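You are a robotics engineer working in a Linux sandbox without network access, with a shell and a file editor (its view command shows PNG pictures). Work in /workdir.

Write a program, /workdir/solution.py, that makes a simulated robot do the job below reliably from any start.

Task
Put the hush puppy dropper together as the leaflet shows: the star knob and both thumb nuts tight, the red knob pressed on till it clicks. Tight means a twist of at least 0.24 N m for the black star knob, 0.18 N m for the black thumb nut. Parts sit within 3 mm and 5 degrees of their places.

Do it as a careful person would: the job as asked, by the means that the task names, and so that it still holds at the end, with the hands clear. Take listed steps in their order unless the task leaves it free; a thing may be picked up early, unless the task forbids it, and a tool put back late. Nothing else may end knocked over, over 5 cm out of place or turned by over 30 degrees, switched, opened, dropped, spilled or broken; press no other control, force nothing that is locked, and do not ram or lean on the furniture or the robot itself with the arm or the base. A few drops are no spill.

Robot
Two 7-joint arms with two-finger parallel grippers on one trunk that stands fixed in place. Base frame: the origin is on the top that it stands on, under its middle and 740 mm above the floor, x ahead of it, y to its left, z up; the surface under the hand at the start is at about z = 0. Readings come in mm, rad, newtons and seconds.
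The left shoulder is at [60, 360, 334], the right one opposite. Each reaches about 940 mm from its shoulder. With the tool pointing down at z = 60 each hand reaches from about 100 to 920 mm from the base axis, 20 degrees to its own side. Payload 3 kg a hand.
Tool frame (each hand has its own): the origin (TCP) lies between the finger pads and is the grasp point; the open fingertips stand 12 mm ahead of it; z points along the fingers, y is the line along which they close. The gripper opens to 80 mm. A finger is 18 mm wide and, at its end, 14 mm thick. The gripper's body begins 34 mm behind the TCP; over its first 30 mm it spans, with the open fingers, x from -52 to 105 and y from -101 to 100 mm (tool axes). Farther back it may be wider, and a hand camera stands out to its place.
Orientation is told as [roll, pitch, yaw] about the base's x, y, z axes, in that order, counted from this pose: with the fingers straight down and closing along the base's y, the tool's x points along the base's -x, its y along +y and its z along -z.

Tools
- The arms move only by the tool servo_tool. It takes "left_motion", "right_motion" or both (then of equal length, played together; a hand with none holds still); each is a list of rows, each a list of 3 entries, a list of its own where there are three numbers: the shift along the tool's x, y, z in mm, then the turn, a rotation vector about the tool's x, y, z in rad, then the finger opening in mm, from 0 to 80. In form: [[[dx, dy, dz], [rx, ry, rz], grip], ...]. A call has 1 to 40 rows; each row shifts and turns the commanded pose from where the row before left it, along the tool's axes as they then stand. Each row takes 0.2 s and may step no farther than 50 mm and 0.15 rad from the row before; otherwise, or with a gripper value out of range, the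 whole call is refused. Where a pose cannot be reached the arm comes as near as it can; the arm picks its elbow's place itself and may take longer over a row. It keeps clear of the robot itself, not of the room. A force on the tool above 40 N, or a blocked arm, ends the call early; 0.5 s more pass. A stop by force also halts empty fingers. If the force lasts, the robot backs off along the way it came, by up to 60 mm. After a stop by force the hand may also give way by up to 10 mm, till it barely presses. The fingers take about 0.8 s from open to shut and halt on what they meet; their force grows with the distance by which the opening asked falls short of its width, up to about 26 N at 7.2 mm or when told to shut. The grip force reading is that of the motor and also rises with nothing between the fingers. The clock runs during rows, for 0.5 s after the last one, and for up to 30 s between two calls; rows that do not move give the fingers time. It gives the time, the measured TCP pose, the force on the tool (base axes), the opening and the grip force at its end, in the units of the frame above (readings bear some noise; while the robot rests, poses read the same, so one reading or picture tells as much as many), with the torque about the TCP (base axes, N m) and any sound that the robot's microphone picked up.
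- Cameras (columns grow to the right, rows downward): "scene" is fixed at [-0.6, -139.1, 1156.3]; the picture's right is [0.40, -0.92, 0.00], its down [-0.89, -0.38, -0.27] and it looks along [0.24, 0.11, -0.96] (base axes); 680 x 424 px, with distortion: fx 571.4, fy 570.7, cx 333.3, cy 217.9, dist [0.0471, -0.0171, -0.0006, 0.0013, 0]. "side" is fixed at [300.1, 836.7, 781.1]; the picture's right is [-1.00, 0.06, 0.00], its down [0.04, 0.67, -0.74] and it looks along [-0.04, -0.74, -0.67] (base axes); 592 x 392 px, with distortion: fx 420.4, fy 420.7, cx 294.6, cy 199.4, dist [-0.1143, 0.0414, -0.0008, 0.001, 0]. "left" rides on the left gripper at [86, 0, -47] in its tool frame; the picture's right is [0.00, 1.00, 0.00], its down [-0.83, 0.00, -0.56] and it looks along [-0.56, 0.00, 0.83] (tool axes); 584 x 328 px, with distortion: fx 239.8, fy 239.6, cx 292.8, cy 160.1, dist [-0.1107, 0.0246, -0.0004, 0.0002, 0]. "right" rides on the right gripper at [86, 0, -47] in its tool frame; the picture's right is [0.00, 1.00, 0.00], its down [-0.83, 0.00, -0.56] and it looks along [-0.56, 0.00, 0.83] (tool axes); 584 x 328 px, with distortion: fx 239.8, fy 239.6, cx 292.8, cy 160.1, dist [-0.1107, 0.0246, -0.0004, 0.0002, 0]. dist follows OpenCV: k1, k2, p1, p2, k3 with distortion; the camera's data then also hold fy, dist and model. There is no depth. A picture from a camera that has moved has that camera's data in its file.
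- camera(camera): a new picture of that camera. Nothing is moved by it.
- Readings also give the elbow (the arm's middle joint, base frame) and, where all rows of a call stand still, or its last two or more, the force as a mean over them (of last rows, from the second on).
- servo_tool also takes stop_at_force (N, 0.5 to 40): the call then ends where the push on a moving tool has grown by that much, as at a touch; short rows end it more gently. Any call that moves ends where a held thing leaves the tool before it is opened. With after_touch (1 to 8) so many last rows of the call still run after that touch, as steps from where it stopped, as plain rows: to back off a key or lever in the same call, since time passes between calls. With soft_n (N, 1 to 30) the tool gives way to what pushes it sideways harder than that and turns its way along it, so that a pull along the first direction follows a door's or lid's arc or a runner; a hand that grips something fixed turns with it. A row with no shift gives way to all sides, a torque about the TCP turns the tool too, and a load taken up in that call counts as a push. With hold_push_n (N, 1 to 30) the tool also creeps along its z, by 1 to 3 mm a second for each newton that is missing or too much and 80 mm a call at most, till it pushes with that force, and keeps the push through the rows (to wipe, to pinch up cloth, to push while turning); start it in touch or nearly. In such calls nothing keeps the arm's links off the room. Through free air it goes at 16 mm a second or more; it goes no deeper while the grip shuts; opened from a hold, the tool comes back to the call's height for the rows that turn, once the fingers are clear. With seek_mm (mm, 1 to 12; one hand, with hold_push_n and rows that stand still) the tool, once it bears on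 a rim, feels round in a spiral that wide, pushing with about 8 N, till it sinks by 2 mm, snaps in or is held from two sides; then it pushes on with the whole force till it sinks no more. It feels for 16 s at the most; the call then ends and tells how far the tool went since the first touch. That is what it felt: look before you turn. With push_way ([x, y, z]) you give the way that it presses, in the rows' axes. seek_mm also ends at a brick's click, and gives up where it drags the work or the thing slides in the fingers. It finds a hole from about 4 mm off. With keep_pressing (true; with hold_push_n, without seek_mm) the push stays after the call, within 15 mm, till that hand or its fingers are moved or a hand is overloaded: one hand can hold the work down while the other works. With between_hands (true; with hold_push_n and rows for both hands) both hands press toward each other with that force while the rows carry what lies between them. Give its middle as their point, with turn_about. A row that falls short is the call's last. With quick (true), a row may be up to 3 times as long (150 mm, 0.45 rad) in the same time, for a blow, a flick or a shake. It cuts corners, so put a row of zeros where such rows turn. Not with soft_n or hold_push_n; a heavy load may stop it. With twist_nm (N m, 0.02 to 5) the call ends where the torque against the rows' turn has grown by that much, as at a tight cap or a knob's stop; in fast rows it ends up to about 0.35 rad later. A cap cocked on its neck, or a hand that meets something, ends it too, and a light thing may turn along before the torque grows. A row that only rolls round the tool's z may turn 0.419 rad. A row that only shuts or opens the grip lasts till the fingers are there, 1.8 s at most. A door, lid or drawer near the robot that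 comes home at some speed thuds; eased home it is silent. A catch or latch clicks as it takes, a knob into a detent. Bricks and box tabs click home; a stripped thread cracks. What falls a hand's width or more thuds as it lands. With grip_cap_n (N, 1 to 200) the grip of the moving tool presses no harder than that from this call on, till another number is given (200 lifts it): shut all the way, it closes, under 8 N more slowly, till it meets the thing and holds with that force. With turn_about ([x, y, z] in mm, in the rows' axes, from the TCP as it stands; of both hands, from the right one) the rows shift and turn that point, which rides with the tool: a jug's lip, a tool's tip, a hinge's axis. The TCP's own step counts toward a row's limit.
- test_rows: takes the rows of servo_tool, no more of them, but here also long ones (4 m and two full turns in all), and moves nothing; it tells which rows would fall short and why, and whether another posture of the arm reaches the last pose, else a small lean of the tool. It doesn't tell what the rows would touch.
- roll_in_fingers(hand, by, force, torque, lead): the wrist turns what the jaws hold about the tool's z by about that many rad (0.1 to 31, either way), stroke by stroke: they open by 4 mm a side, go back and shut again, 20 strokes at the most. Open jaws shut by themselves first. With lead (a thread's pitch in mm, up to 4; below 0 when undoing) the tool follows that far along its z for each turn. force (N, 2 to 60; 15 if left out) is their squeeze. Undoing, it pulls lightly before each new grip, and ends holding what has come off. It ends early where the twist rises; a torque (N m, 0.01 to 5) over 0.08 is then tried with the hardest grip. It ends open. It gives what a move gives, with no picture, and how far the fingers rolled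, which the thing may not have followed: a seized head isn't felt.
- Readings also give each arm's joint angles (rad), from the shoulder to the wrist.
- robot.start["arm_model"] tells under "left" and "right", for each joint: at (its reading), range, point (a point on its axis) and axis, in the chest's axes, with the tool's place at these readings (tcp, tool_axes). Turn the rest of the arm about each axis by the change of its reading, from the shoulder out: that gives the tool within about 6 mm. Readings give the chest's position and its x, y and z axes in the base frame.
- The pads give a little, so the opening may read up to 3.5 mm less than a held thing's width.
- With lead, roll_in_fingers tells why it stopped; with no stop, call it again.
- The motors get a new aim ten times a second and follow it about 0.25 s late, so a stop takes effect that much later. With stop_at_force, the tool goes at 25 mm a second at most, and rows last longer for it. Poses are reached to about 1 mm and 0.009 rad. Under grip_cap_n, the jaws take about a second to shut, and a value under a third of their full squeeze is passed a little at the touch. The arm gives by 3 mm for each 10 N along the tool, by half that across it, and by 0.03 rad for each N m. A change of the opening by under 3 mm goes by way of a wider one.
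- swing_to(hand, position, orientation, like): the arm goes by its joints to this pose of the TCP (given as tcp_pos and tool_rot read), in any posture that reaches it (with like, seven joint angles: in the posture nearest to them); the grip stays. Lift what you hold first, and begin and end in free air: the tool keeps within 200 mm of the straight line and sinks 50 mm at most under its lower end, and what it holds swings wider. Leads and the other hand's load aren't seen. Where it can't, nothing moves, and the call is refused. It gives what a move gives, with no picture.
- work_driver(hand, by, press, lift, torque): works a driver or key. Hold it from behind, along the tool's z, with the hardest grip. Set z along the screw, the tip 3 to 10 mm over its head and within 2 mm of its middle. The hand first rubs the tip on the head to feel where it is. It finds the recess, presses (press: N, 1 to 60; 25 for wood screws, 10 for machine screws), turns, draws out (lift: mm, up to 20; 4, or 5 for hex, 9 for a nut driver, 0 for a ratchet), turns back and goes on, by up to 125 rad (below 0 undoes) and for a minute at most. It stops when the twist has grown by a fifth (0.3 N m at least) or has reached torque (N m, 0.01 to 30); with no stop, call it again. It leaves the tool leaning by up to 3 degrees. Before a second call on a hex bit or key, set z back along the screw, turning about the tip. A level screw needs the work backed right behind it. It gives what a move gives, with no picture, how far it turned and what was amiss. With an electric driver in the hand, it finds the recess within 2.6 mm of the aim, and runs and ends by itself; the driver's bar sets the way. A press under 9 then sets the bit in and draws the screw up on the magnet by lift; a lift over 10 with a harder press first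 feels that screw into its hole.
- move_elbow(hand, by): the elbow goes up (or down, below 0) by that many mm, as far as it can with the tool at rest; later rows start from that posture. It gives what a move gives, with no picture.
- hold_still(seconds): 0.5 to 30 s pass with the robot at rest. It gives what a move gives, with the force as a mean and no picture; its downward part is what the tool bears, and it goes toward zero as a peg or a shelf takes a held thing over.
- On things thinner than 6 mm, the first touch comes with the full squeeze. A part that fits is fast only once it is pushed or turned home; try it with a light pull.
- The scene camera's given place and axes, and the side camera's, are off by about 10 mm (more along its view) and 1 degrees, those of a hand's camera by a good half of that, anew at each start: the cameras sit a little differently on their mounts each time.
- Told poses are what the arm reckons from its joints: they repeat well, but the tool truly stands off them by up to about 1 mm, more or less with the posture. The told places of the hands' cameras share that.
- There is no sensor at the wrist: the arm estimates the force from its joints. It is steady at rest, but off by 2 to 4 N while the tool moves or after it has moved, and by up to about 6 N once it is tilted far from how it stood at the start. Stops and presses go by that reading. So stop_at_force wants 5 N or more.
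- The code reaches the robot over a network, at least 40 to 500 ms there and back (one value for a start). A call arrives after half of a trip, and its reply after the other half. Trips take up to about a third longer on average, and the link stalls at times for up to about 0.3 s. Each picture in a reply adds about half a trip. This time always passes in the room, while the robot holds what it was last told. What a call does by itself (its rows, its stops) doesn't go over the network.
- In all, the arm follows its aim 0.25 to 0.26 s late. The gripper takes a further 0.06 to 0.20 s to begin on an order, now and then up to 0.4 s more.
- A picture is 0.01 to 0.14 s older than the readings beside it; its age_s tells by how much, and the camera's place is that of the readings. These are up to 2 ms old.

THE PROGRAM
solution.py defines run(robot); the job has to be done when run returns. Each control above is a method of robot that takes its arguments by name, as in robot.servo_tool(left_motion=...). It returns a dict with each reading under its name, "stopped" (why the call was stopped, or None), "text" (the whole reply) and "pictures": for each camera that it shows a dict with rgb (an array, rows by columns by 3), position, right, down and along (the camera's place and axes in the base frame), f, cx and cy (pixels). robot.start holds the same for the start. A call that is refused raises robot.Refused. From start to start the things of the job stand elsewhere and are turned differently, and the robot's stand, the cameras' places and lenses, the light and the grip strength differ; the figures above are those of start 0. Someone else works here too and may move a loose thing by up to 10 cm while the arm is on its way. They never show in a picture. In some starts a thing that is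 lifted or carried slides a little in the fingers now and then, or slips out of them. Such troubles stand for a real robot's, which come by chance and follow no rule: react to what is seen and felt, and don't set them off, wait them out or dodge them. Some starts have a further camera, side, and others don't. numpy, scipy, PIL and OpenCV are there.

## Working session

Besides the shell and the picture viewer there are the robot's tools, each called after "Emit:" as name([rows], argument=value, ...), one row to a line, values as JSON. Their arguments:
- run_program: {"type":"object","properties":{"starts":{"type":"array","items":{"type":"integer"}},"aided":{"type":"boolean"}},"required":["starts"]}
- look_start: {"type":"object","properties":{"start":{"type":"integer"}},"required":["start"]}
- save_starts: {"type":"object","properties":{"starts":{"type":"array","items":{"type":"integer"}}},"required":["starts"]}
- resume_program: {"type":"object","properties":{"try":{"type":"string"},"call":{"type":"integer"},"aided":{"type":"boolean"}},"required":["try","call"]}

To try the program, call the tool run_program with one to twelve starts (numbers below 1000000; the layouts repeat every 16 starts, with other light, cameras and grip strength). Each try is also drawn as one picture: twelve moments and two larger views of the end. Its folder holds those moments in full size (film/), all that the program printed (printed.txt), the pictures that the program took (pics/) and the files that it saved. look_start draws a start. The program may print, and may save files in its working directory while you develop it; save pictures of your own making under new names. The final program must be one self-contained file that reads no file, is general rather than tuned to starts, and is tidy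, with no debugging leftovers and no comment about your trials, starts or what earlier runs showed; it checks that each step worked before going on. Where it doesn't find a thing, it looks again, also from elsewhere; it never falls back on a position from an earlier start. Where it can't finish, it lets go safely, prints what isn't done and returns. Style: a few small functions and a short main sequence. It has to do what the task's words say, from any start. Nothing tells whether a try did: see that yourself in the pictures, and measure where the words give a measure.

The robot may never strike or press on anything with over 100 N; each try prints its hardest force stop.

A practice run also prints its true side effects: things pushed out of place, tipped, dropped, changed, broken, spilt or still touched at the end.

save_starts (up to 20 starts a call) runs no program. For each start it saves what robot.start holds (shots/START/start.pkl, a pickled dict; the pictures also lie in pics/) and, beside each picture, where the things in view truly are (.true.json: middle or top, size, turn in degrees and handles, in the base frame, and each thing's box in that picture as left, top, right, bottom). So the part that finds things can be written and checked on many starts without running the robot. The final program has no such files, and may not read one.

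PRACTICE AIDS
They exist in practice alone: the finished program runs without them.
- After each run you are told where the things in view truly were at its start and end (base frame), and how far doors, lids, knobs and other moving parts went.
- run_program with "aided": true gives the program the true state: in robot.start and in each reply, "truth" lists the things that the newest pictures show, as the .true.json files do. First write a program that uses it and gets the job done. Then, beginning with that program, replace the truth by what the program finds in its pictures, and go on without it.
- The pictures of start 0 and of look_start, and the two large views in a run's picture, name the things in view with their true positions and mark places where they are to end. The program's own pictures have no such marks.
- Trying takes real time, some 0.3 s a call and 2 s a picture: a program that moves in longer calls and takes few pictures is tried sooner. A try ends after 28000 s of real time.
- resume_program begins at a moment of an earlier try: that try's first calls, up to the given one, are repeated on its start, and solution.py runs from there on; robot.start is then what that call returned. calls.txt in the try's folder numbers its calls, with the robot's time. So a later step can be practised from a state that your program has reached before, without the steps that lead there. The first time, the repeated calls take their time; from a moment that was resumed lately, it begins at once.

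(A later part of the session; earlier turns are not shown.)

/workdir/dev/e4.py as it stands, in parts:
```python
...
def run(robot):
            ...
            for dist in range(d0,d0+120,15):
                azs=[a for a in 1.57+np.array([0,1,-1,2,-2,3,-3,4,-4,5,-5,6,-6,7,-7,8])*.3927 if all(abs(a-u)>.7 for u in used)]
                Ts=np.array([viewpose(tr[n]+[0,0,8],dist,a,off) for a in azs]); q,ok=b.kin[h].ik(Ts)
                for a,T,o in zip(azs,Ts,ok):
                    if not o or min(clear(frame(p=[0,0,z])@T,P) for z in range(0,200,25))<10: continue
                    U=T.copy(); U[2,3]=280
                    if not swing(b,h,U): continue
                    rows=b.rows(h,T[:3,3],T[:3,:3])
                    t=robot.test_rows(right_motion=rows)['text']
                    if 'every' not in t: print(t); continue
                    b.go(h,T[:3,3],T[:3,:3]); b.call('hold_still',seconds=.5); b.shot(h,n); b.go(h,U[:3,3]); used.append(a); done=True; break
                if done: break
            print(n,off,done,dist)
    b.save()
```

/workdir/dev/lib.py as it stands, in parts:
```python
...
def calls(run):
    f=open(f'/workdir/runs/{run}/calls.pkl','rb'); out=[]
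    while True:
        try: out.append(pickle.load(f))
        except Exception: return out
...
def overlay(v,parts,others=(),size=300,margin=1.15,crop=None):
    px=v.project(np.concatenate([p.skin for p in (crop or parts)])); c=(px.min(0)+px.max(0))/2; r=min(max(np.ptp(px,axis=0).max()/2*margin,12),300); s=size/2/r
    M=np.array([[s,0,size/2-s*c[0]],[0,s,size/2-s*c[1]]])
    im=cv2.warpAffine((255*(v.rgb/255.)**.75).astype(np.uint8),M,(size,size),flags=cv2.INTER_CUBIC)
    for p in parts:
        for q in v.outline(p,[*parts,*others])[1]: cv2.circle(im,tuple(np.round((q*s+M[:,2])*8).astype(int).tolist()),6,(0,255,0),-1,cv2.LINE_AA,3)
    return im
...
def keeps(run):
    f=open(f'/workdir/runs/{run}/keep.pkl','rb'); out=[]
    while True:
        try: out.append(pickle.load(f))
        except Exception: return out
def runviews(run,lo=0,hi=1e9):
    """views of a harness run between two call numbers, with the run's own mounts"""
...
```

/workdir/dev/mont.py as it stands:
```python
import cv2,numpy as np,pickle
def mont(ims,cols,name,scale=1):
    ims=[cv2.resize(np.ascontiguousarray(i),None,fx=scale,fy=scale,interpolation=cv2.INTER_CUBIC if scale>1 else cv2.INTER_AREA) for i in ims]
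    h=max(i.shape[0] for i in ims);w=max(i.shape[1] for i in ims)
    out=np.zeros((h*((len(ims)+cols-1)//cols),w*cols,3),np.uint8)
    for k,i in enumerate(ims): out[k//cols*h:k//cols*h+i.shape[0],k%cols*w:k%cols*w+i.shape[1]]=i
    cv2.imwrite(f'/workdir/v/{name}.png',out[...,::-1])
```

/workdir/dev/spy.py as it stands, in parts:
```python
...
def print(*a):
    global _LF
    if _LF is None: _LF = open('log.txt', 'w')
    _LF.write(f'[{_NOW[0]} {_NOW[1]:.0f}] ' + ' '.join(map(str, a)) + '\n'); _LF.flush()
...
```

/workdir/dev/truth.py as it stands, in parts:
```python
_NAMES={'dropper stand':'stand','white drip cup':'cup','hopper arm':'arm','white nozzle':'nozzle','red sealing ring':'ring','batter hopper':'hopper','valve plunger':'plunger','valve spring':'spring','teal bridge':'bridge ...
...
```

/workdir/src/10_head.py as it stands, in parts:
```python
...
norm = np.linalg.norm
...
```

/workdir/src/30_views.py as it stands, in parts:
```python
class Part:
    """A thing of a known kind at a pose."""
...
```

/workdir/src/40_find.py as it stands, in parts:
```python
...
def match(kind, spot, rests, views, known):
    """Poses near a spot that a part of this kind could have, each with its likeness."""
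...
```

```bash
cd /workdir; cat dev/fake.py; cat dev/truth.py
```

```text
# kinematic end-to-end test without pictures: fake.py RUNS
NOMAIN=1
exec(open('/workdir/dev/plan.py').read())
class Fake:
    class Refused(Exception): pass
    def __init__(s,w): s.w=w; s.A={a.side:a for a in w.arms}; s.t=0; s.worst=[]
    def put(s,h,P,g=None,q=None):
        a=s.A[h]; q=a.postures(P[None])[0] if q is None else [q]; r={f'{h}_tcp_pos':P[:3,3],f'{h}_tool_rot':Rotation.from_matrix((P@DOWN)[:3,:3]).as_euler('xyz'),f'{h}_joint angles':q[0],'stopped':None,'text':''}
        if g is not None: r[f'{h}_gripper_width']=max(g,a.hold.width if a.hold else 0)
        return r
    def servo_tool(s,**k):
        h='left' if 'left_motion' in k else 'right'; a=s.A[h]; P=a.pose; W=[P]
        for d,r,g in k[h+'_motion']:
            assert norm(d)<=50 and (norm(r)<=.15 or abs(r[2])<=.419 and norm(r[:2])==0); P=P@shift(d)@turn(r); W.append(P)
        s.t+=.2*len(W)+.9; Q=a.track(np.array(W)[None],a.joints)[0]; s.check(a,W,Q); return s.put(h,P,g,Q[-1])
    def check(s,a,W,Q):
        W=np.array(W)[1:]; Q=Q[1:]; st=s.w.planner.strain(a,Q); e=a.elbow_edge(Q).min(); sp=a.spare_angles(Q).min(0); err=norm((a.chain(Q)[0]-W)[:,:3,3],axis=1).max()
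        s.edge=min(getattr(s,'edge',0),e)
        if st.max()>=BLOCKED or sp.min()<.101 or err>3: s.worst.append(f"strain {a.side} {W[st.argmax(),:3,3].round()} {st.max():.0f} edge {e:.0f} q{sp.argmin()+1} {sp.min():.2f} err {err:.0f}")
    def swing_to(s,hand,position,orientation,like):
        P=frame(Rotation.from_euler('xyz',orientation).as_matrix(),position)@DOWN; s.t+=2.5; a=s.A[hand]; Q=np.linspace(a.joints,like,15); W=a.chain(Q)[0]; s.check(a,W,Q)
        if (d:=np.ptp(W[:,:3,3],axis=0)).max()>60: s.worst.append(f"swing strays {d.round()}")
        return s.put(hand,P,None,np.array(like))
    def test_rows(s,**k): assert len(list(k.values())[0])<=40; return {'text':'every row is in reach'}
def fakeshop(run):
    w=shop(run); f=Fake(w)
    for a in w.arms: a.robot=f; a.look=lambda:None
    w.look_round=lambda *a:[None]; Arm.measure_load=w.measure_assembly=lambda *a:None
    def inspect(arm,step,part,hi=0): 
        seats=w.seat(step)@spins(part.kind); part.pose=seats[norm(seats-part.pose,axis=(1,2)).argmin()]; return True
    w.measure_loose=lambda part,*a:part; w.inspect=inspect; w.tighten=w.square_up=w.press_home=lambda *a:True
    go=w.let_go
    def let_go(arm):
        had=arm.load; go(arm)
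        if had and 0.05<lean((p:=w.room.loose[0]).pose)<0.9:
            p.pose=shift((*p.centre[:2],p.skin[:,2].min()-.5))
    w.let_go=let_go
    feel=Arm.feel
    return w,f
settle=lambda part,*a:part; fit0=fit; likeness=lambda *a:1; versus=lambda p:''
Arm.feel=lambda s,goal,force=6:bool(s.follow([shift((4 if force==5 else 3)*Z)@goal if s.load else goal],25))
def show(*a):
    t=' '.join(map(str,a))
    if t.startswith('choose') and float(a[3].split()[1])>7 or t.startswith('cruise') and float(a[3])>3 or t.startswith(("Setback","A view","make room")): builtins.print('  ',t[:150])
if __name__=='__main__' and 'NOFAKE' not in globals():
  for run in sys.argv[1:]:
    w,f=fakeshop(run); T=time.time(); print=show; builtins.print(run)
    for a in w.arms: a.readings.update(f.put(a.side,view_pose(*SURVEY[a.side][-1]) if a.side=='right' else PARKS['left']))
    for step in STEPS:
        TRIES=5
        try: w.assemble(step)
        except Setback as e:
            builtins.print('   FAILED',step.kind); w.room.seated.append(Part(step.kind,w.seat(step)))
            if any(a.load for a in w.arms):
                for a in w.arms: a.load=a.hold=None
            else: w.room.loose.remove(next(p for p in w.room.loose if p.kind==step.kind))
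        if f.worst: builtins.print('  ',step.kind,f.worst[:2]); f.worst=[]
    builtins.print('   sim %.0f cpu %.0f edge %.0f'%(f.t,time.time()-T,f.edge))

_NAMES={'dropper stand':'stand','white drip cup':'cup','hopper arm':'arm','white nozzle':'nozzle','red sealing ring':'ring','batter hopper':'hopper','valve plunger':'plunger','valve spring':'spring','teal bridge':'bridge','black star knob':'star knob','black thumb nut':'thumb nut','red lift knob':'red knob'}
_MID={'stand':(0,35,58.5),'arm':(0,49.5,22),'cup':(0,0,13),'nozzle':(0,0,28),'ring':(0,0,2.5),'hopper':(0,0,51.5),'plunger':(0,0,64),'spring':(0,0,16.2),'bridge':(0,0,5),'star knob':(0,0,14),'thumb nut':(0,0,7),'red knob':(0,0,18.6)}
def truthparts(things):
    out=[]
    for t in things:
        if t['name'] in _NAMES:
            k=_NAMES[t['name']]; p=Part(k,shift(t['centre'])@turn(Z*np.radians(t.get('yaw',0)))@shift(-np.array(_MID[k]))); p.tilt=t.get('tilt',0); p.mid=np.array(t['centre'],float); out.append(p)
    return out
_TRUTH=[None]
def versus(part):
    s=f"at {part.pose[:3,3].round(1)} lean {np.degrees(lean(part.pose)):.1f}"
    P=[p for p in truthparts(_TRUTH[0] or []) if p.kind==part.kind]
    if P:
        m=apply(part.pose,_MID[part.kind]); p=min(P,key=lambda p:norm(p.mid-m)); s+=f" | err {(m-p.mid).round(1)} tilt {p.tilt:.0f}"
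    return s
def said(reply):
    return ' / '.join(l for l in reply['text'].split('\n') if not l.startswith(('left','right','chest','time_s')))[:400]
def keep(*a):
    if '_NOW' in globals():
        with open('keep.pkl','ab') as f: _pk.dump((_NOW[0],*a),f)
def probe(tag,arm,part):
    P=[t for t in _TRUTH[0] or [] if _NAMES.get(t['name'])==part.kind]
    t=min(P,key=lambda t:norm(t['centre']-part.centre)) if P else {}
    H=[(t['yaw'],t['tilt']) for t in _TRUTH[0] or [] if t['name'] in('batter hopper',)]
    print('P',tag,arm.pose[:3,3],'q7 %.2f'%arm.reading('joint angles')[6],'yaw %.0f'%np.degrees(arm.reading('tool_rot')[2]),'w',arm.width,arm.reading('ft_force'),arm.reading('wrist_torque')[2],'|',*[t.get(k) for k in('centre','yaw','tilt')],*H)
def staircase(arm,part,grasp):
    about=inverse(grasp)[:3,3]
    for T in globals().get('STAIRS',(0.45,)):
        arm.grip(arm.hold.opening); arm.roll(arm.reading('joint angles')[6]-0.5,0,about); arm.grip(0); probe('pre',arm,part)
        stop=arm.roll(1.0,0,about,0.05,twist_nm=T); probe(f'T {T} {bool(stop)}',arm,part)
def truth_now():
    try:
        T = {p.kind: p for p in truthparts(_TRUTH[0])}; S = inverse(T['stand'].pose)
        yaw = lambda k: np.degrees(np.arctan((S @ T[k].pose)[1, 0] / (S @ T[k].pose)[0, 0])).round()
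        return f"| arm {yaw('arm')} nozzle {apply(S, T['nozzle'].mid)[0]:.1f} hopper {apply(S, T['hopper'].mid)[0]:.1f} yaw {yaw('hopper')} bridge {apply(S, T['bridge'].mid)[0]:.1f}"
    except Exception: return ''
```

```bash
cd /workdir && dev/S 026 110 | awk '{k=$1; if(c[k]++<22) print}' | head -150; cat dev/plan.py
```

```text
53:[132 217] cup: the cup cannot be seated as it is held
53:[182 272] cup: the cup cannot be seated as it is held
53:[562 850] ring: the ring slipped out of the fingers
53:[1383 2136] The dropper is assembled.
54:[1181 2071] The dropper is assembled.
57:[497 698] ring: the ring slipped out of the fingers
57:[1366 1958] The dropper is assembled.
58:[460 773] ring: the ring slipped out of the fingers
58:[594 1010] ring: the ring slipped out of the fingers
58:[702 1203] ring: no hand can get at the ring
58:[802 1392] ring: no hand can get at the ring
58:[899 1570] ring: no hand can get at the ring
58:[1002 1762] ring: no hand can get at the ring
58:[1099 1940] ring: no hand can get at the ring
58:[1193 2112] ring: no hand can get at the ring
58:[1299 2313] ring: no hand can get at the ring
58:[1402 2506] ring: no hand can get at the ring
58:[1505 2694] ring: no hand can get at the ring
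58:[1602 2870] ring: no hand can get at the ring
58:[1602 2870] Stopped, as the ring could not be fitted. Not done: ring, hopper, plunger, spring, bridge, thum
59:[213 353] arm: the arm does not sit right
59:[213 353] arm: no hand can get at the arm
59:[313 520] arm: the arm is not to be seen
59:[419 724] arm: the arm is not to be seen
59:[519 917] arm: the arm is not to be seen
59:[616 1103] arm: the arm is not to be seen
59:[719 1304] arm: the arm is not to be seen
59:[816 1490] arm: the arm is not to be seen
59:[913 1676] arm: the arm is not to be seen
59:[1019 1879] arm: the arm is not to be seen
59:[1416 2518] STOP servo_tool stopped in row 4 (right hand): the force on the tool passed its limit at 40 N (
59:[1667 2844] bridge: no hand can get at the bridge
59:[1763 3001] Traceback (most recent call last):
61:[454 831] nozzle: the fingers missed the nozzle
61:[500 901] nozzle: the nozzle slipped out of the fingers
61:[1409 2451] The dropper is assembled.
63:[759 1104] spring: the fingers missed the spring
63:[1244 1812] red knob: the red knob slipped out of the fingers
63:[1382 2035] red knob: the red knob slipped out of the fingers
63:[1508 2234] red knob: no hand can get at the red knob
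63:[1606 2391] red knob: no hand can get at the red knob
63:[1703 2548] red knob: no hand can get at the red knob
63:[1806 2724] red knob: no hand can get at the red knob
63:[1906 2886] red knob: no hand can get at the red knob
63:[1977 3002] Traceback (most recent call last):
65:[698 1096] spring: the spring slipped out of the fingers
65:[802 1272] spring: no hand can get at the spring
65:[908 1473] spring: no hand can get at the spring
65:[1009 1664] spring: the spring is not to be seen
65:[1107 1840] spring: the spring is not to be seen
65:[1210 2030] spring: the spring is not to be seen
65:[1310 2208] spring: the spring is not to be seen
65:[1780 3001] Traceback (most recent call last):
67:[457 652] STOP servo_tool stopped in row 4 (right hand): the force on the tool passed its limit at 40 N (th
67:[1155 1646] The dropper is assembled.
68:[812 1205] spring: the spring slipped out of the fingers
68:[915 1367] spring: no hand can get at the spring
68:[1671 2545] The dropper is assembled.
# offline planning test on a run's survey
exec(open('/workdir/dev/lib.py').read())
class R: pass
import builtins
def shop(run):
    global print
    r=R(); r.start=calls(run)[0][2]; w=Workshop(r); fn=f'/workdir/runs/{run}/room.pkl'
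    if not os.path.exists(fn):
        print=lambda *a:None
        V=loadviews(run,n=8)[:15]; w.find_missing(V)
        for p in truthparts(shottruth(int(run.split('start')[1]))):
            if p.kind=='hopper' and not any(q.kind=='hopper' and norm(q.centre-p.centre)<40 for q in w.room.loose):
                builtins.print('hopper missed'); w.room.loose=[q for q in w.room.loose if q.kind!='hopper']+[Part('hopper',p.pose@turn(-X*np.radians(p.tilt),51.5*Z))]
        w.add_pegs(); w.room.chart(V); print=builtins.print
        pickle.dump({k:[(p.kind,p.pose) for p in v] if isinstance(v,list) else v for k,v in vars(w.room).items()},open(fn,'wb'))
    for k,v in pickle.load(open(fn,'rb')).items(): setattr(w.room,k,[Part(*p) for p in v] if isinstance(v,list) else v)
    return w
if __name__=='__main__' and 'NOMAIN' not in globals():
  for run in sys.argv[1:]:
    w=shop(run); T=time.time()
    print=lambda *a: float(a[3].split()[1])>5 and builtins.print(run[9:],*a[1:],part.centre.round(),round(np.degrees(lean(part.pose))))
    for step in STEPS:
        part=next((p for p in w.room.loose if p.kind==step.kind),None)
        if part:
            try: w.planner.choose(part,w.seat(step,step.release),[])
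            except Setback as e: pass
            w.room.loose.remove(part)
        else: builtins.print(run,'no',step.kind)
        w.room.seated.append(Part(step.kind,w.seat(step)))
```

```bash
cd /workdir && cat dev/slips.py; grep -l "slipped out" runs/*/log.txt | wc -l; grep -h "slipped out" runs/*/log.txt | sed 's/.*: the //' | sort | uniq -c; ls runs | wc -l; du -sh runs; df -h . | tail -1
```

```text
# true in-hand slides per carry (aided runs)
exec(open('/workdir/dev/lib.py').read())
for run in sys.argv[1:]:
    C=[c for c in calls(run) if isinstance(c[2],dict)]; held=None; out=[]; n_car=0
    for i,(n,k,r) in enumerate(C):
        if 'left_tcp_pos' not in r: continue
        h=next((s for s in('left','right') if s+'_motion' in k),None)
        if n=='servo_tool' and 'grip_cap_n' in k:
            held=None
            if k[h+'_motion'][0][2]==0: held=dict(h=h,t=r['time_s'],rel=None,d=0,p=np.array(r[h+'_tcp_pos']),name=None); n_car+=1
        if held and ('stop_at_force' in k or 'hold_push_n' in k): held=None
        if held:
            T=toolpose(r,held['h']); held['d']+=norm(T[:3,3]-held['p']); held['p']=T[:3,3]
            P=[t for t in r.get('truth',[]) if t['name'] in _NAMES and held['name'] in(None,t['name'])]
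            if P:
                t=min(P,key=lambda t:norm(t['centre']-T[:3,3])); held['name']=t['name']; rel=apply(inverse(T),t['centre'])
                if held['rel'] is not None and norm(rel-held['rel'])>2.2: out.append(f"   {i} {t['name']} +{r['time_s']-held['t']:.1f}s {held['d']:.0f}mm z={T[2,3]:.0f} d={(rel-held['rel']).round(1)} tilt {t['tilt']} {n}"); held['rel']=rel
                if held['rel'] is None: held['rel']=rel
    print(run,n_car,'carries, grip',max(r.get('right_grasp_force',0) for _,_,r in C)); [print(o) for o in out[:8]]
21
      3 arm slipped out of the fingers
      2 nozzle slipped out of the fingers
      1 plunger slipped out of the fingers
      4 red knob slipped out of the fingers
     10 ring slipped out of the fingers
      2 spring slipped out of the fingers
      3 star knob slipped out of the fingers
      2 thumb nut slipped out of the fingers
99
4.3G	runs
/dev/vda        252G  5.9G   76G   8% /
```

```bash
cd /workdir && cat > dev/t80.py <<'E'
# drops: where the hand was, its speed, and where the part came to rest
exec(open('/workdir/dev/lib.py').read())
import re
for f in sorted(glob.glob('/workdir/runs/*/log.txt')):
    run=f.split('/')[3]; ev=[(int(m[1]),m[2]) for l in open(f) if (m:=re.match(r'\[(\d+) .*: the (.*) slipped out',l))]
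    if not ev: continue
    C=calls(run)
    for c,kind in ev:
        n,k,r=C[c]; h=k.get('hand') or ('left' if 'left_motion' in k else 'right' if 'right_motion' in k else None)
        g=max(i for i in range(c) if 'grip_cap_n' in C[i][1]); h='left' if 'left_motion' in C[g][1] else 'right'
        prev=next(C[i][2] for i in range(c-1,0,-1) if 'left_tcp_pos' in C[i][2])
        def at(r,near): 
            P=[t for t in r.get('truth',[]) if _NAMES.get(t['name'])==kind]
            return min(P,key=lambda t:norm(np.subtract(t['centre'],near))) if P else None
        p0,p1=np.array(prev[h+'_tcp_pos']),np.array(r[h+'_tcp_pos'])
        later=[t for i in range(c,min(c+30,len(C))) if (t:=at(C[i][2],p1))]
        rows=k.get(h+'_motion',[]); v=max([norm(x[0]) for x in rows],default=0)*5
        print(run,kind,n[:5],'+%.0fs'%(r['time_s']-C[g][2]['time_s']),'v%.0f'%v,'from',np.round(C[g][2][h+'_tcp_pos']),p0.round(),p1.round(),'->',(np.round(later[-1]['centre']),later[-1].get('tilt')) if later else None, 'd=%.0f'%norm((later[-1]['centre']-p1)[:2]) if later else '')
E
export OMP_NUM_THREADS=1 OPENBLAS_NUM_THREADS=1; python3 dev/t80.py | sed 's/array//; s/  */ /g; s/\. / /g; s/\.\]/]/g' | cut -c1-170
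```

```text
020_start8 star knob servo +2s v50 from [109 102 136] [109 102 136] [110 102 181] -> (([102., 98., 125]), 0) d=8
020_start9 ring servo +2s v44 from [376 -39 32] [376 -39 32] [388 -51 44] -> (([350., -54., 18]), 18) d=38
021_start17 ring servo +2s v49 from [353 -13 32] [353 -13 32] [353 -14 42] -> (([358., -32., 19]), 0) d=19
021_start19 arm servo +2s v50 from [334 375 23] [334 375 23] [334 375 73] -> (([309., 375., 30]), 0) d=25
021_start22 nozzle servo +6s v105 from [109 -34 48] [110 -34 98] [109 -35 140] -> (([ 93., -45., 20]), 74) d=19
021_start22 ring servo +2s v47 from [376 -39 33] [376 -39 33] [395 -75 43] -> (([381., -39., 18]), 19) d=39
021_start28 red knob servo +8s v154 from [ 262 -397 23] [ 325 -334 164] [ 305 -208 188] -> (([ 405., -245., 23]), 75) d=106
021_start30 thumb nut servo +9s v116 from [185 179 12] [185 179 202] [275 161 279] -> (([240., 169., 7]), 0) d=36
023_start34 star knob servo +2s v42 from [ 301 -224 21] [ 301 -224 21] [ 301 -224 70] -> (([ 300., -220., 14]), 0) d=4
023_start34 star knob servo +2s v50 from [ 301 -219 20] [ 301 -219 20] [ 300 -219 71] -> (([ 287., -203., 16]), 75) d=21
023_start34 red knob servo +118s v94 from [ 460 -240 22] [376 63 250] [370 -95 122] -> (([403., -24., 23]), 75) d=78
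023_start35 arm servo +5s v85 from [335 376 23] [334 376 106] [334 376 105] -> (([309., 375., 30]), 0) d=25
023_start36 arm servo +2s v42 from [413 373 22] [413 373 22] [413 373 72] -> (([417., 371., 30]), 0) d=5
023_start36 ring servo +3s v50 from [351 -14 32] [351 -14 32] [386 -74 25] -> (([390., -91., 11]), 0) d=17
023_start42 thumb nut servo +6s v163 from [311 78 24] [311 77 74] [310 76 267] -> (([318., 142., 214]), 0) d=66
025_start39 ring servo +4s v50 from [352 -13 32] [352 -13 32] [407 -64 25] -> (([410., -82., 11]), 0) d=18
025_start44 plunger servo +2s v50 from [ 448 -150 112] [ 448 -150 112] [ 449 -150 162] -> (([ 448., -150., 72]), 0) d=1
025_start50 ring servo +8s v122 from [394 -62 22] [394 -63 138] [381 38 185] -> (([390., -53., 15]), 11) d=91
026_start53 ring servo +2s v49 from [ 355 -112 32] [ 355 -112 32] [ 381 -148 45] -> (([ 360., -130., 19]), 0) d=28
026_start57 ring servo +5s v120 from [415 -86 22] [415 -86 72] [414 -85 95] -> (([356., -83., 11]), 0) d=59
026_start58 ring servo +4s v11 from [376 -40 32] [416 -85 44] [416 -85 38] -> (([398., -64., 11]), 0) d=27
026_start58 ring servo +9s v151 from [417 -64 21] [417 -64 90] [380 131 178] -> (([377., 56., 22]), 31) d=75
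026_start61 nozzle servo +2s v42 from [ 95 191 47] [ 95 191 47] [ 95 192 97] -> (([100., 195., 28]), 0) d=6
026_start63 red knob servo +9s v89 from [154 -74 23] [153 -73 197] [300 -43 290] -> (([350., 241., 23]), 75) d=288
026_start63 red knob servo +8s v202 from [358 239 27] [357 239 98] [357 238 300] -> (([643., 58., 15]), 75) d=338
026_start65 spring swing +12s v0 from [ 413 -234 32] [447 90 237] [446 90 237] -> (([502., 140., 9]), 90) d=75
026_start68 spring servo +8s v174 from [ 379 -133 24] [ 379 -134 114] [382 96 274] -> (([458., -7., 17]), 90) d=127
```

```bash
cd /workdir && ls runs/026_start63 runs/026_start63/film | head -50; cat dev/mont.py; cat dev/detail.py; cat dev/t55.py
```

```text
runs/026_start63:
calls.pkl
calls.txt
ck0.pkl
ck1.pkl
ck10.pkl
ck11.pkl
ck2.pkl
ck3.pkl
ck4.pkl
ck5.pkl
ck6.pkl
ck7.pkl
ck8.pkl
ck9.pkl
film
film.png
keep.pkl
log.txt
pics
printed.txt
solution.py

runs/026_start63/film:
00_0s.png
01_71s.png
02_127s.png
03_271s.png
04_530s.png
05_731s.png
06_1003s.png
07_1241s.png
08_1694s.png
09_2322s.png
10_2577s.png
11_3002s.png
import cv2,numpy as np,pickle
def mont(ims,cols,name,scale=1):
    ims=[cv2.resize(np.ascontiguousarray(i),None,fx=scale,fy=scale,interpolation=cv2.INTER_CUBIC if scale>1 else cv2.INTER_AREA) for i in ims]
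    h=max(i.shape[0] for i in ims);w=max(i.shape[1] for i in ims)
    out=np.zeros((h*((len(ims)+cols-1)//cols),w*cols,3),np.uint8)
    for k,i in enumerate(ims): out[k//cols*h:k//cols*h+i.shape[0],k%cols*w:k%cols*w+i.shape[1]]=i
    cv2.imwrite(f'/workdir/v/{name}.png',out[...,::-1])
NOFAKE=1
exec(open('/workdir/dev/fake.py').read())
def detail(run,n):
  w,f=fakeshop(run); pl=w.planner
  for step in STEPS[:n]:
    w.room.loose.remove(next(p for p in w.room.loose if p.kind==step.kind)); w.room.seated.append(Part(step.kind,w.seat(step)))
  part=next(p for p in w.room.loose if p.kind==STEPS[n].kind); print(part.centre,part.pose[:3,2])
  for hold in [h for h in HOLDS if h.kind==part.kind]:
    G,base=hold.grasps
    for arm in w.arms:
      pk,poses=pl.picks(arm,hold,G,part,[]); ok=np.argsort(pk)[:4]; rs,tg=pl.resting(arm,hold,G[ok],part,w.arms[1]); 
      for i,r,t in zip(ok,rs,tg):
        T=(poses[i]@G[i])[None]; print(hold.width,len(G),arm.side,'tilt %.0f'%np.degrees(np.pi-lean(G[i])),G[i,:3,3].round(),'z',T[0,:3,2].round(1),'x',T[0,:3,0].round(1),'pick %.1f (strain %.1f crowd %.1f) rest %.1f lean %.0f'%(pk[i],pl.reaching(arm,T)[0],w.room.crowding(T,hold.width,hold.opening,part)[0],r,np.degrees(lean(t))))
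detail(sys.argv[1],int(sys.argv[2]))
NOFAKE=1
exec(open('/workdir/dev/fake.py').read())
import traceback
run,n=sys.argv[1],int(sys.argv[2]); w,f=fakeshop(run)
for a in w.arms: a.readings.update(f.put(a.side,PARKS[a.side]))
for step in STEPS[:n]:
    w.room.loose.remove(next(p for p in w.room.loose if p.kind==step.kind)); w.room.seated.append(Part(step.kind,w.seat(step)))
print([(p.kind,p.centre.round(),round(np.degrees(lean(p.pose)))) for p in w.room.loose],w.room.seated[0].pose[:3,3])
chk=Fake.check
def check(s,a,W,Q):
    chk(s,a,W,Q)
    if s.worst:
        print(s.worst,[x.name for x in traceback.extract_stack()][-8:-4],W[0][:3,3],W[-1][:3,3],W[-1][:3,2]); s.worst=[]
        sp=a.spheres(Q); print(cKDTree(w.room.skins()[::5]).query(sp[:,:18])[0].min(1),cKDTree(w.room.skins()).query(sp[:,:18])[0].min(1), w.planner.strain(a,Q))
Fake.check=check
for step in STEPS[n:n+2]: w.assemble(step)
```

View /workdir/runs/026_start63/film/11_3002s.png

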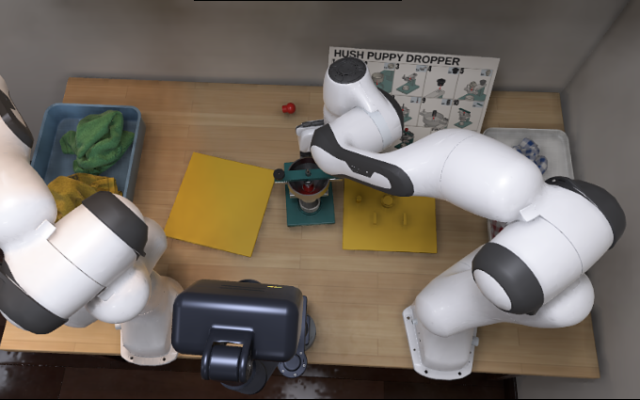

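```bash
cd /workdir && dev/L 026_start63 11 | head -70 | cut -c1-140
```

```text
[1196 1747] ===== 11 red knob
[1198 1750] cruise left 0 0.1 [[352.0, -88.0, 305.0], [349.0, -35.0, 290.0], [346.0, -18.0, 290.0]] [0.2 0. -0.2 0. -0. -0. -1.5]
[1212 1767] adjust stand 1 [-0.14 -0.44 0.] 0.65 at [346.3 -17.7 0.1] lean 0.0 | err [1.1 -0.8 -0.4] tilt 0
[1212 1767] adjust arm 9 [-0.55 -0.6 0.] 0.62 at [345.9 -17.7 88.4] lean 0.0 | err [1.2 -0.6 0.4] tilt 0
[1212 1767] Q offset 0.6 | arm -0.0 nozzle -0.7 hopper 0.3 yaw -0.0 bridge 1.3
[1212 1767] choose red knob left total 0.9 direct fitter left 0.1 tilt 0 world 0 [0. 0. 22.]
[1214 1773] cruise left 1 0.1 [[347.0, -18.0, 291.0], [253.0, -60.0, 273.0], [154.0, -74.0, 197.0]] [0.2 0. -0.2 0. -0.1 -0. -1.2]
[1233 1795] seen red knob 0.76 [-0.21 -0.5 0.17] at [153.6 -74.8 1.] lean 0.0 | err [0.6 -0.8 0.6] tilt 0
[1238 1803] gripped 31.3 34.0 [0.3 0. -0.5]
[1241 1806] load [0.03 -0.01 0.06] [0. 0.06 0.] 0.53 -> 0.58 at [153.8 -74.3 50.6] lean 0.1 | err [0.7 -0.3 1.2] tilt 0
[1243 1808] cruise left 0 0.1 [[153.0, -73.0, 197.0], [300.0, -43.0, 289.0], [346.0, -18.0, 296.0]] [0.5 0. -0.5 0. -0.1 -0. 0.9]
[1244 1812] STOP servo_tool stopped in row 12 (left hand): the held thing left the tool; the commanded pose is now the measured one
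[1244 1812] NOTE heard thud
[1244 1812] MOVED red lift knob [152. -73. 193.] -> [350. 241. 23.] tilt 76 hand 393
[1244 1812] Setback with the red knob: the red knob slipped out of the fingers
[1248 1817] cruise left 0 0.1 [[300.0, -42.0, 370.0], [459.0, 354.0, 301.0], [415.0, 480.0, 301.0]] [-0.1 -0. 0.1 0. 0. -0. 1.7]
[1259 1835] cruise left 0 0.3 [[277.0, 500.0, 301.0], [314.0, 263.0, 301.0], [276.0, 187.0, 303.0]] [0.3 0. -0.3 0. -0.2 -0.1 0.9]
[1266 1846] cruise left 0 0.1 [[275.0, 187.0, 303.0], [339.0, 206.0, 294.0], [362.0, 211.0, 294.0]] [0. 0. -0. 0. -0. -0. -1.1]
[1273 1857] cruise left 0 0.1 [[361.0, 211.0, 294.0], [398.0, 430.0, 294.0], [380.0, 503.0, 304.0]] [-0.3 0. 0.3 0. 0.1 -0. -0.9]
[1284 1872] cruise left 1 0.1 [[399.0, 346.0, 303.0], [372.0, 189.0, 298.0], [260.0, 24.0, 298.0]] [0.5 0. -0.5 -0. -0.1 0. 1.5]
[1291 1884] cruise left 1 0.1 [[260.0, 24.0, 298.0], [323.0, 123.0, 283.0], [349.0, 227.0, 269.0]] [-0.2 -0. 0.2 -0. 0. 0. -2.5]
[1298 1897] cruise left 0 0.2 [[348.0, 228.0, 268.0], [366.0, 560.0, 268.0], [290.0, 660.0, 390.0]] [-0.5 0. 0.5 0. 0.3 -0. 2.]
[1307 1912] cruise right 0 0.1 [[362.0, -336.0, 301.0], [365.0, -318.0, 300.0], [368.0, -316.0, 300.0]] [0.1 0. -0. 0. -0. -0. 1.1]
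[1314 1923] cruise right 2 0.3 [[369.0, -316.0, 300.0], [331.0, -67.0, 279.0], [331.0, -67.0, 279.0]] [0.4 0. -0.4 0. -0.2 -0. -0.1]
[1322 1934] cruise right 0 0.1 [[332.0, -68.0, 278.0], [401.0, -151.0, 288.0], [428.0, -184.0, 302.0]] [0. 0. -0. -0. -0. 0. -1.7]
[1329 1946] cruise right 3 0.2 [[428.0, -185.0, 302.0], [397.0, -126.0, 302.0], [240.0, 38.0, 305.0]] [0.2 -0. -0.2 -0. -0. 0. 1.]
[1340 1961] cruise right 0 0.1 [[302.0, 134.0, 290.0], [445.0, -118.0, 277.0], [452.0, -205.0, 277.0]] [-0.3 0. 0.3 0. 0.1 -0. -1.8]
[1345 1972] found red knob 0.68 at [331.9 247.5 23.6] lean 90.0 | err [-0.6 0.2 0.6] tilt 75
[1345 1972] choose red knob left total 2.9 direct fitter left 0.1 tilt 45 world 45 [0. 3. 25.]
[1347 1985] cruise right 4 0.3 [[451.0, -205.0, 276.0], [451.0, -205.0, 276.0], [340.0, -385.0, 390.0]] [-0.3 -0. 0.3 -0. 0.1 0. 2.1]
[1352 1997] cruise left 2 0.2 [[290.0, 660.0, 390.0], [408.0, 217.0, 186.0], [408.0, 217.0, 186.0]] [0.7 -0.1 -0.7 0. 0.1 -0. -0.]
[1371 2020] seen red knob 0.64 [1.44 -0.36 0.48] at [333.1 246.4 24.1] lean 90.0 | err [0.8 -0.2 1.1] tilt 75
[1376 2027] gripped 30.8 34.2 [0.8 -1.1 -0.3]
[1379 2030] load [-6.76 0.05 7.06] [-0.08 -16.31 0.03] 0.14 -> 0.43 at [333.4 247.1 58.7] lean 73.7 | err [0.3 0.5 0.9] tilt 66
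[1381 2031] cruise left 9 0.5 [[357.0, 239.0, 98.0], [357.0, 239.0, 300.0], [356.0, -17.0, 302.0]] [0.2 -0. -0.2 0. -0. -0. -2.5]
[1382 2035] STOP servo_tool stopped in row 12 (left hand): the held thing left the tool; the commanded pose is now the measured one
[1382 2035] NOTE heard thud
[1382 2035] MOVED red lift knob [349. 242. 83.] -> [643. 58. 15.] tilt 75 hand 442
[1382 2035] Setback with the red knob: the red knob slipped out of the fingers
[1394 2049] cruise left 0 0.4 [[281.0, 521.0, 299.0], [331.0, 293.0, 299.0], [304.0, 218.0, 305.0]] [-0. 0. 0. -0. 0. 0. 1.]
[1401 2060] cruise left 0 0.2 [[304.0, 218.0, 304.0], [329.0, 211.0, 286.0], [339.0, 205.0, 286.0]] [0.1 0. -0.1 0. -0.1 -0. -1.]
[1408 2071] cruise left 0 0.1 [[338.0, 205.0, 286.0], [394.0, 407.0, 286.0], [384.0, 480.0, 302.0]] [-0.2 0. 0.2 0. 0.1 -0. -1.2]
[1419 2086] cruise left 0 0.1 [[379.0, 367.0, 305.0], [299.0, 115.0, 301.0], [226.0, 44.0, 301.0]] [0.6 0. -0.5 -0. -0.1 0. 1.3]
[1426 2098] cruise left 0 0.1 [[226.0, 45.0, 301.0], [327.0, 140.0, 276.0], [349.0, 179.0, 276.0]] [-0.2 0. 0.2 0. 0.1 -0. -2.2]
[1433 2110] cruise left 0 0.2 [[349.0, 179.0, 276.0], [377.0, 554.0, 276.0], [290.0, 660.0, 390.0]] [-0.6 0. 0.6 0. 0.3 -0. 1.8]
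[1442 2126] cruise right 0 0.1 [[342.0, -369.0, 303.0], [361.0, -364.0, 303.0], [369.0, -366.0, 303.0]] [-0. 0. 0. -0. 0. 0. 0.8]
[1449 2136] cruise right 2 0.2 [[369.0, -367.0, 302.0], [366.0, -89.0, 290.0], [366.0, -89.0, 290.0]] [0.4 0. -0.4 0. -0.1 -0. -0.2]
[1456 2147] cruise right 0 0.0 [[366.0, -89.0, 290.0], [446.0, -191.0, 290.0], [473.0, -231.0, 304.0]] [-0. -0. 0. 0. 0. -0. -1.3]
[1463 2158] cruise right 0 0.1 [[472.0, -231.0, 304.0], [301.0, -53.0, 304.0], [226.0, -13.0, 305.0]] [0.2 0. -0.2 -0. -0. 0. 1.]
[1470 2169] cruise right 0 0.1 [[225.0, -14.0, 305.0], [273.0, 136.0, 294.0], [277.0, 189.0, 294.0]] [0.1 -0. -0.1 0. 0. -0. -0.8]
[1477 2180] cruise right 0 0.1 [[277.0, 189.0, 295.0], [429.0, -83.0, 280.0], [432.0, -176.0, 280.0]] [-0.3 0. 0.3 0. 0.1 -0. -1.8]
[1482 2191] found red knob 0.58 at [655. 51.3 14.9] lean 67.6 | err [-4.2 -1. 6.9] tilt 75
[1482 2191] choose red knob left total 2.9 direct fitter left 0.1 tilt 45 world 23 [0. 0. 22.]
[1484 2199] cruise right 4 0.3 [[432.0, -176.0, 279.0], [432.0, -176.0, 279.0], [340.0, -385.0, 390.0]] [-0.3 -0. 0.3 -0. 0.1 0. 2.2]
[1489 2210] cruise left 0 0.2 [[290.0, 660.0, 390.0], [632.0, 284.0, 189.0], [607.0, 71.0, 189.0]] [0.7 -0. -0.6 0. 0.4 -0. -0.]
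[1508 2234] seen red knob 0.55 [8.74 -4.74 -6.69] at [662.6 46.5 5.9] lean 60.6 | err [4.4 -5.7 0.1] tilt 75
[1508 2234] choose red knob left total inf STAGED fitter left 0.1 tilt 45 world 106 [0. 0. 22.]
[1508 2234] Setback with the red knob: no hand can get at the red knob
[1510 2238] cruise left 2 0.2 [[608.0, 73.0, 189.0], [391.0, 493.0, 302.0], [391.0, 493.0, 302.0]] [-0.3 0. 0.3 0. 0. -0. -0.4]
[1521 2252] cruise left 0 0.2 [[261.0, 507.0, 303.0], [372.0, 249.0, 299.0], [344.0, 143.0, 299.0]] [0.3 0. -0.3 0. -0.2 -0.1 1.5]
[1528 2264] cruise left 0 0.2 [[343.0, 143.0, 300.0], [327.0, 170.0, 286.0], [322.0, 180.0, 286.0]] [0.1 0. -0.1 0. -0.1 -0. -1.2]
[1535 2275] cruise left 0 0.1 [[321.0, 180.0, 287.0], [386.0, 412.0, 287.0], [368.0, 495.0, 304.0]] [-0.3 0. 0.3 0. 0.1 -0. -1.4]
[1546 2290] cruise left 0 0.1 [[381.0, 377.0, 303.0], [306.0, 125.0, 303.0], [237.0, 49.0, 303.0]] [0.5 0. -0.5 -0. -0.1 0. 1.4]
[1553 2302] cruise left 1 0.1 [[236.0, 49.0, 303.0], [299.0, 118.0, 281.0], [340.0, 195.0, 272.0]] [-0.2 -0. 0.1 -0. 0.1 0. -2.5]
[1560 2315] cruise left 0 0.2 [[339.0, 195.0, 273.0], [373.0, 553.0, 273.0], [290.0, 660.0, 390.0]] [-0.6 0. 0.6 0. 0.3 -0. 2.]
[1565 2326] cruise right 0 0.0 [[340.0, -384.0, 390.0], [410.0, -361.0, 315.0], [432.0, -350.0, 302.0]] [0.1 0. -0.1 -0. -0. 0. -0.]
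[1572 2336] cruise right 0 0.1 [[432.0, -350.0, 302.0], [389.0, -321.0, 299.0], [378.0, -315.0, 299.0]] [-0. 0. 0. -0. 0. 0. 1.1]
[1583 2352] cruise right 0 0.0 [[359.0, -94.0, 286.0], [445.0, -185.0, 286.0], [475.0, -219.0, 303.0]] [0.3 0. -0.3 -0. -0.1 0. -1.3]
[1590 2364] cruise right 4 0.2 [[475.0, -219.0, 302.0], [475.0, -219.0, 302.0], [219.0, 45.0, 302.0]] [0.3 -0. -0.3 -0. -0. 0. 1.2]
[1601 2379] cruise right 0 0.1 [[253.0, 137.0, 299.0], [456.0, -131.0, 275.0], [470.0, -233.0, 275.0]] [-0.3 0. 0.3 0. 0.1 -0. -2.1]
```

```bash
cd /workdir && cat > dev/t81.py <<'E'
exec(open('/workdir/dev/lib.py').read())
run='026_start63'; V=runviews(run,1490,1508); K=[k for k in keeps(run) if k[1]=='seen' and 1500<k[0]<1510]; p=Part('red knob',K[0][3])
mont([v.rgb for v in V],2,'b',0.8)
mont([overlay(v,[p],margin=2,size=240) for v in V],4,'a')
import json
for f in sorted(glob.glob('/workdir/shots/0/pics/*.true.json'))[:1]:
    print([ (t['name'],t.get('centre'),t.get('size')) for t in json.load(open(f))['things'] if t['name'] not in _NAMES])
E
python3 dev/t81.py; python3 -c "
import cv2,numpy as np
a,b=cv2.imread('/workdir/v/a.png'),cv2.imread('/workdir/v/b.png'); w=max(a.shape[1],b.shape[1]); cv2.imwrite('/workdir/v/a.png',np.vstack([np.pad(i,((0,0),(0,w-i.shape[1]),(0,0))) for i in (a,b)]))"
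```

```text
[('dropper leaflet', [567.0, -206.0, 133.0], [420.0, 193.0, 265.0]), ('blue napkin', [430.0, -543.0, 25.0], None), ('white linen tray', [350.0, -562.0, 13.0], [390.0, 235.0, 25.0])]
```

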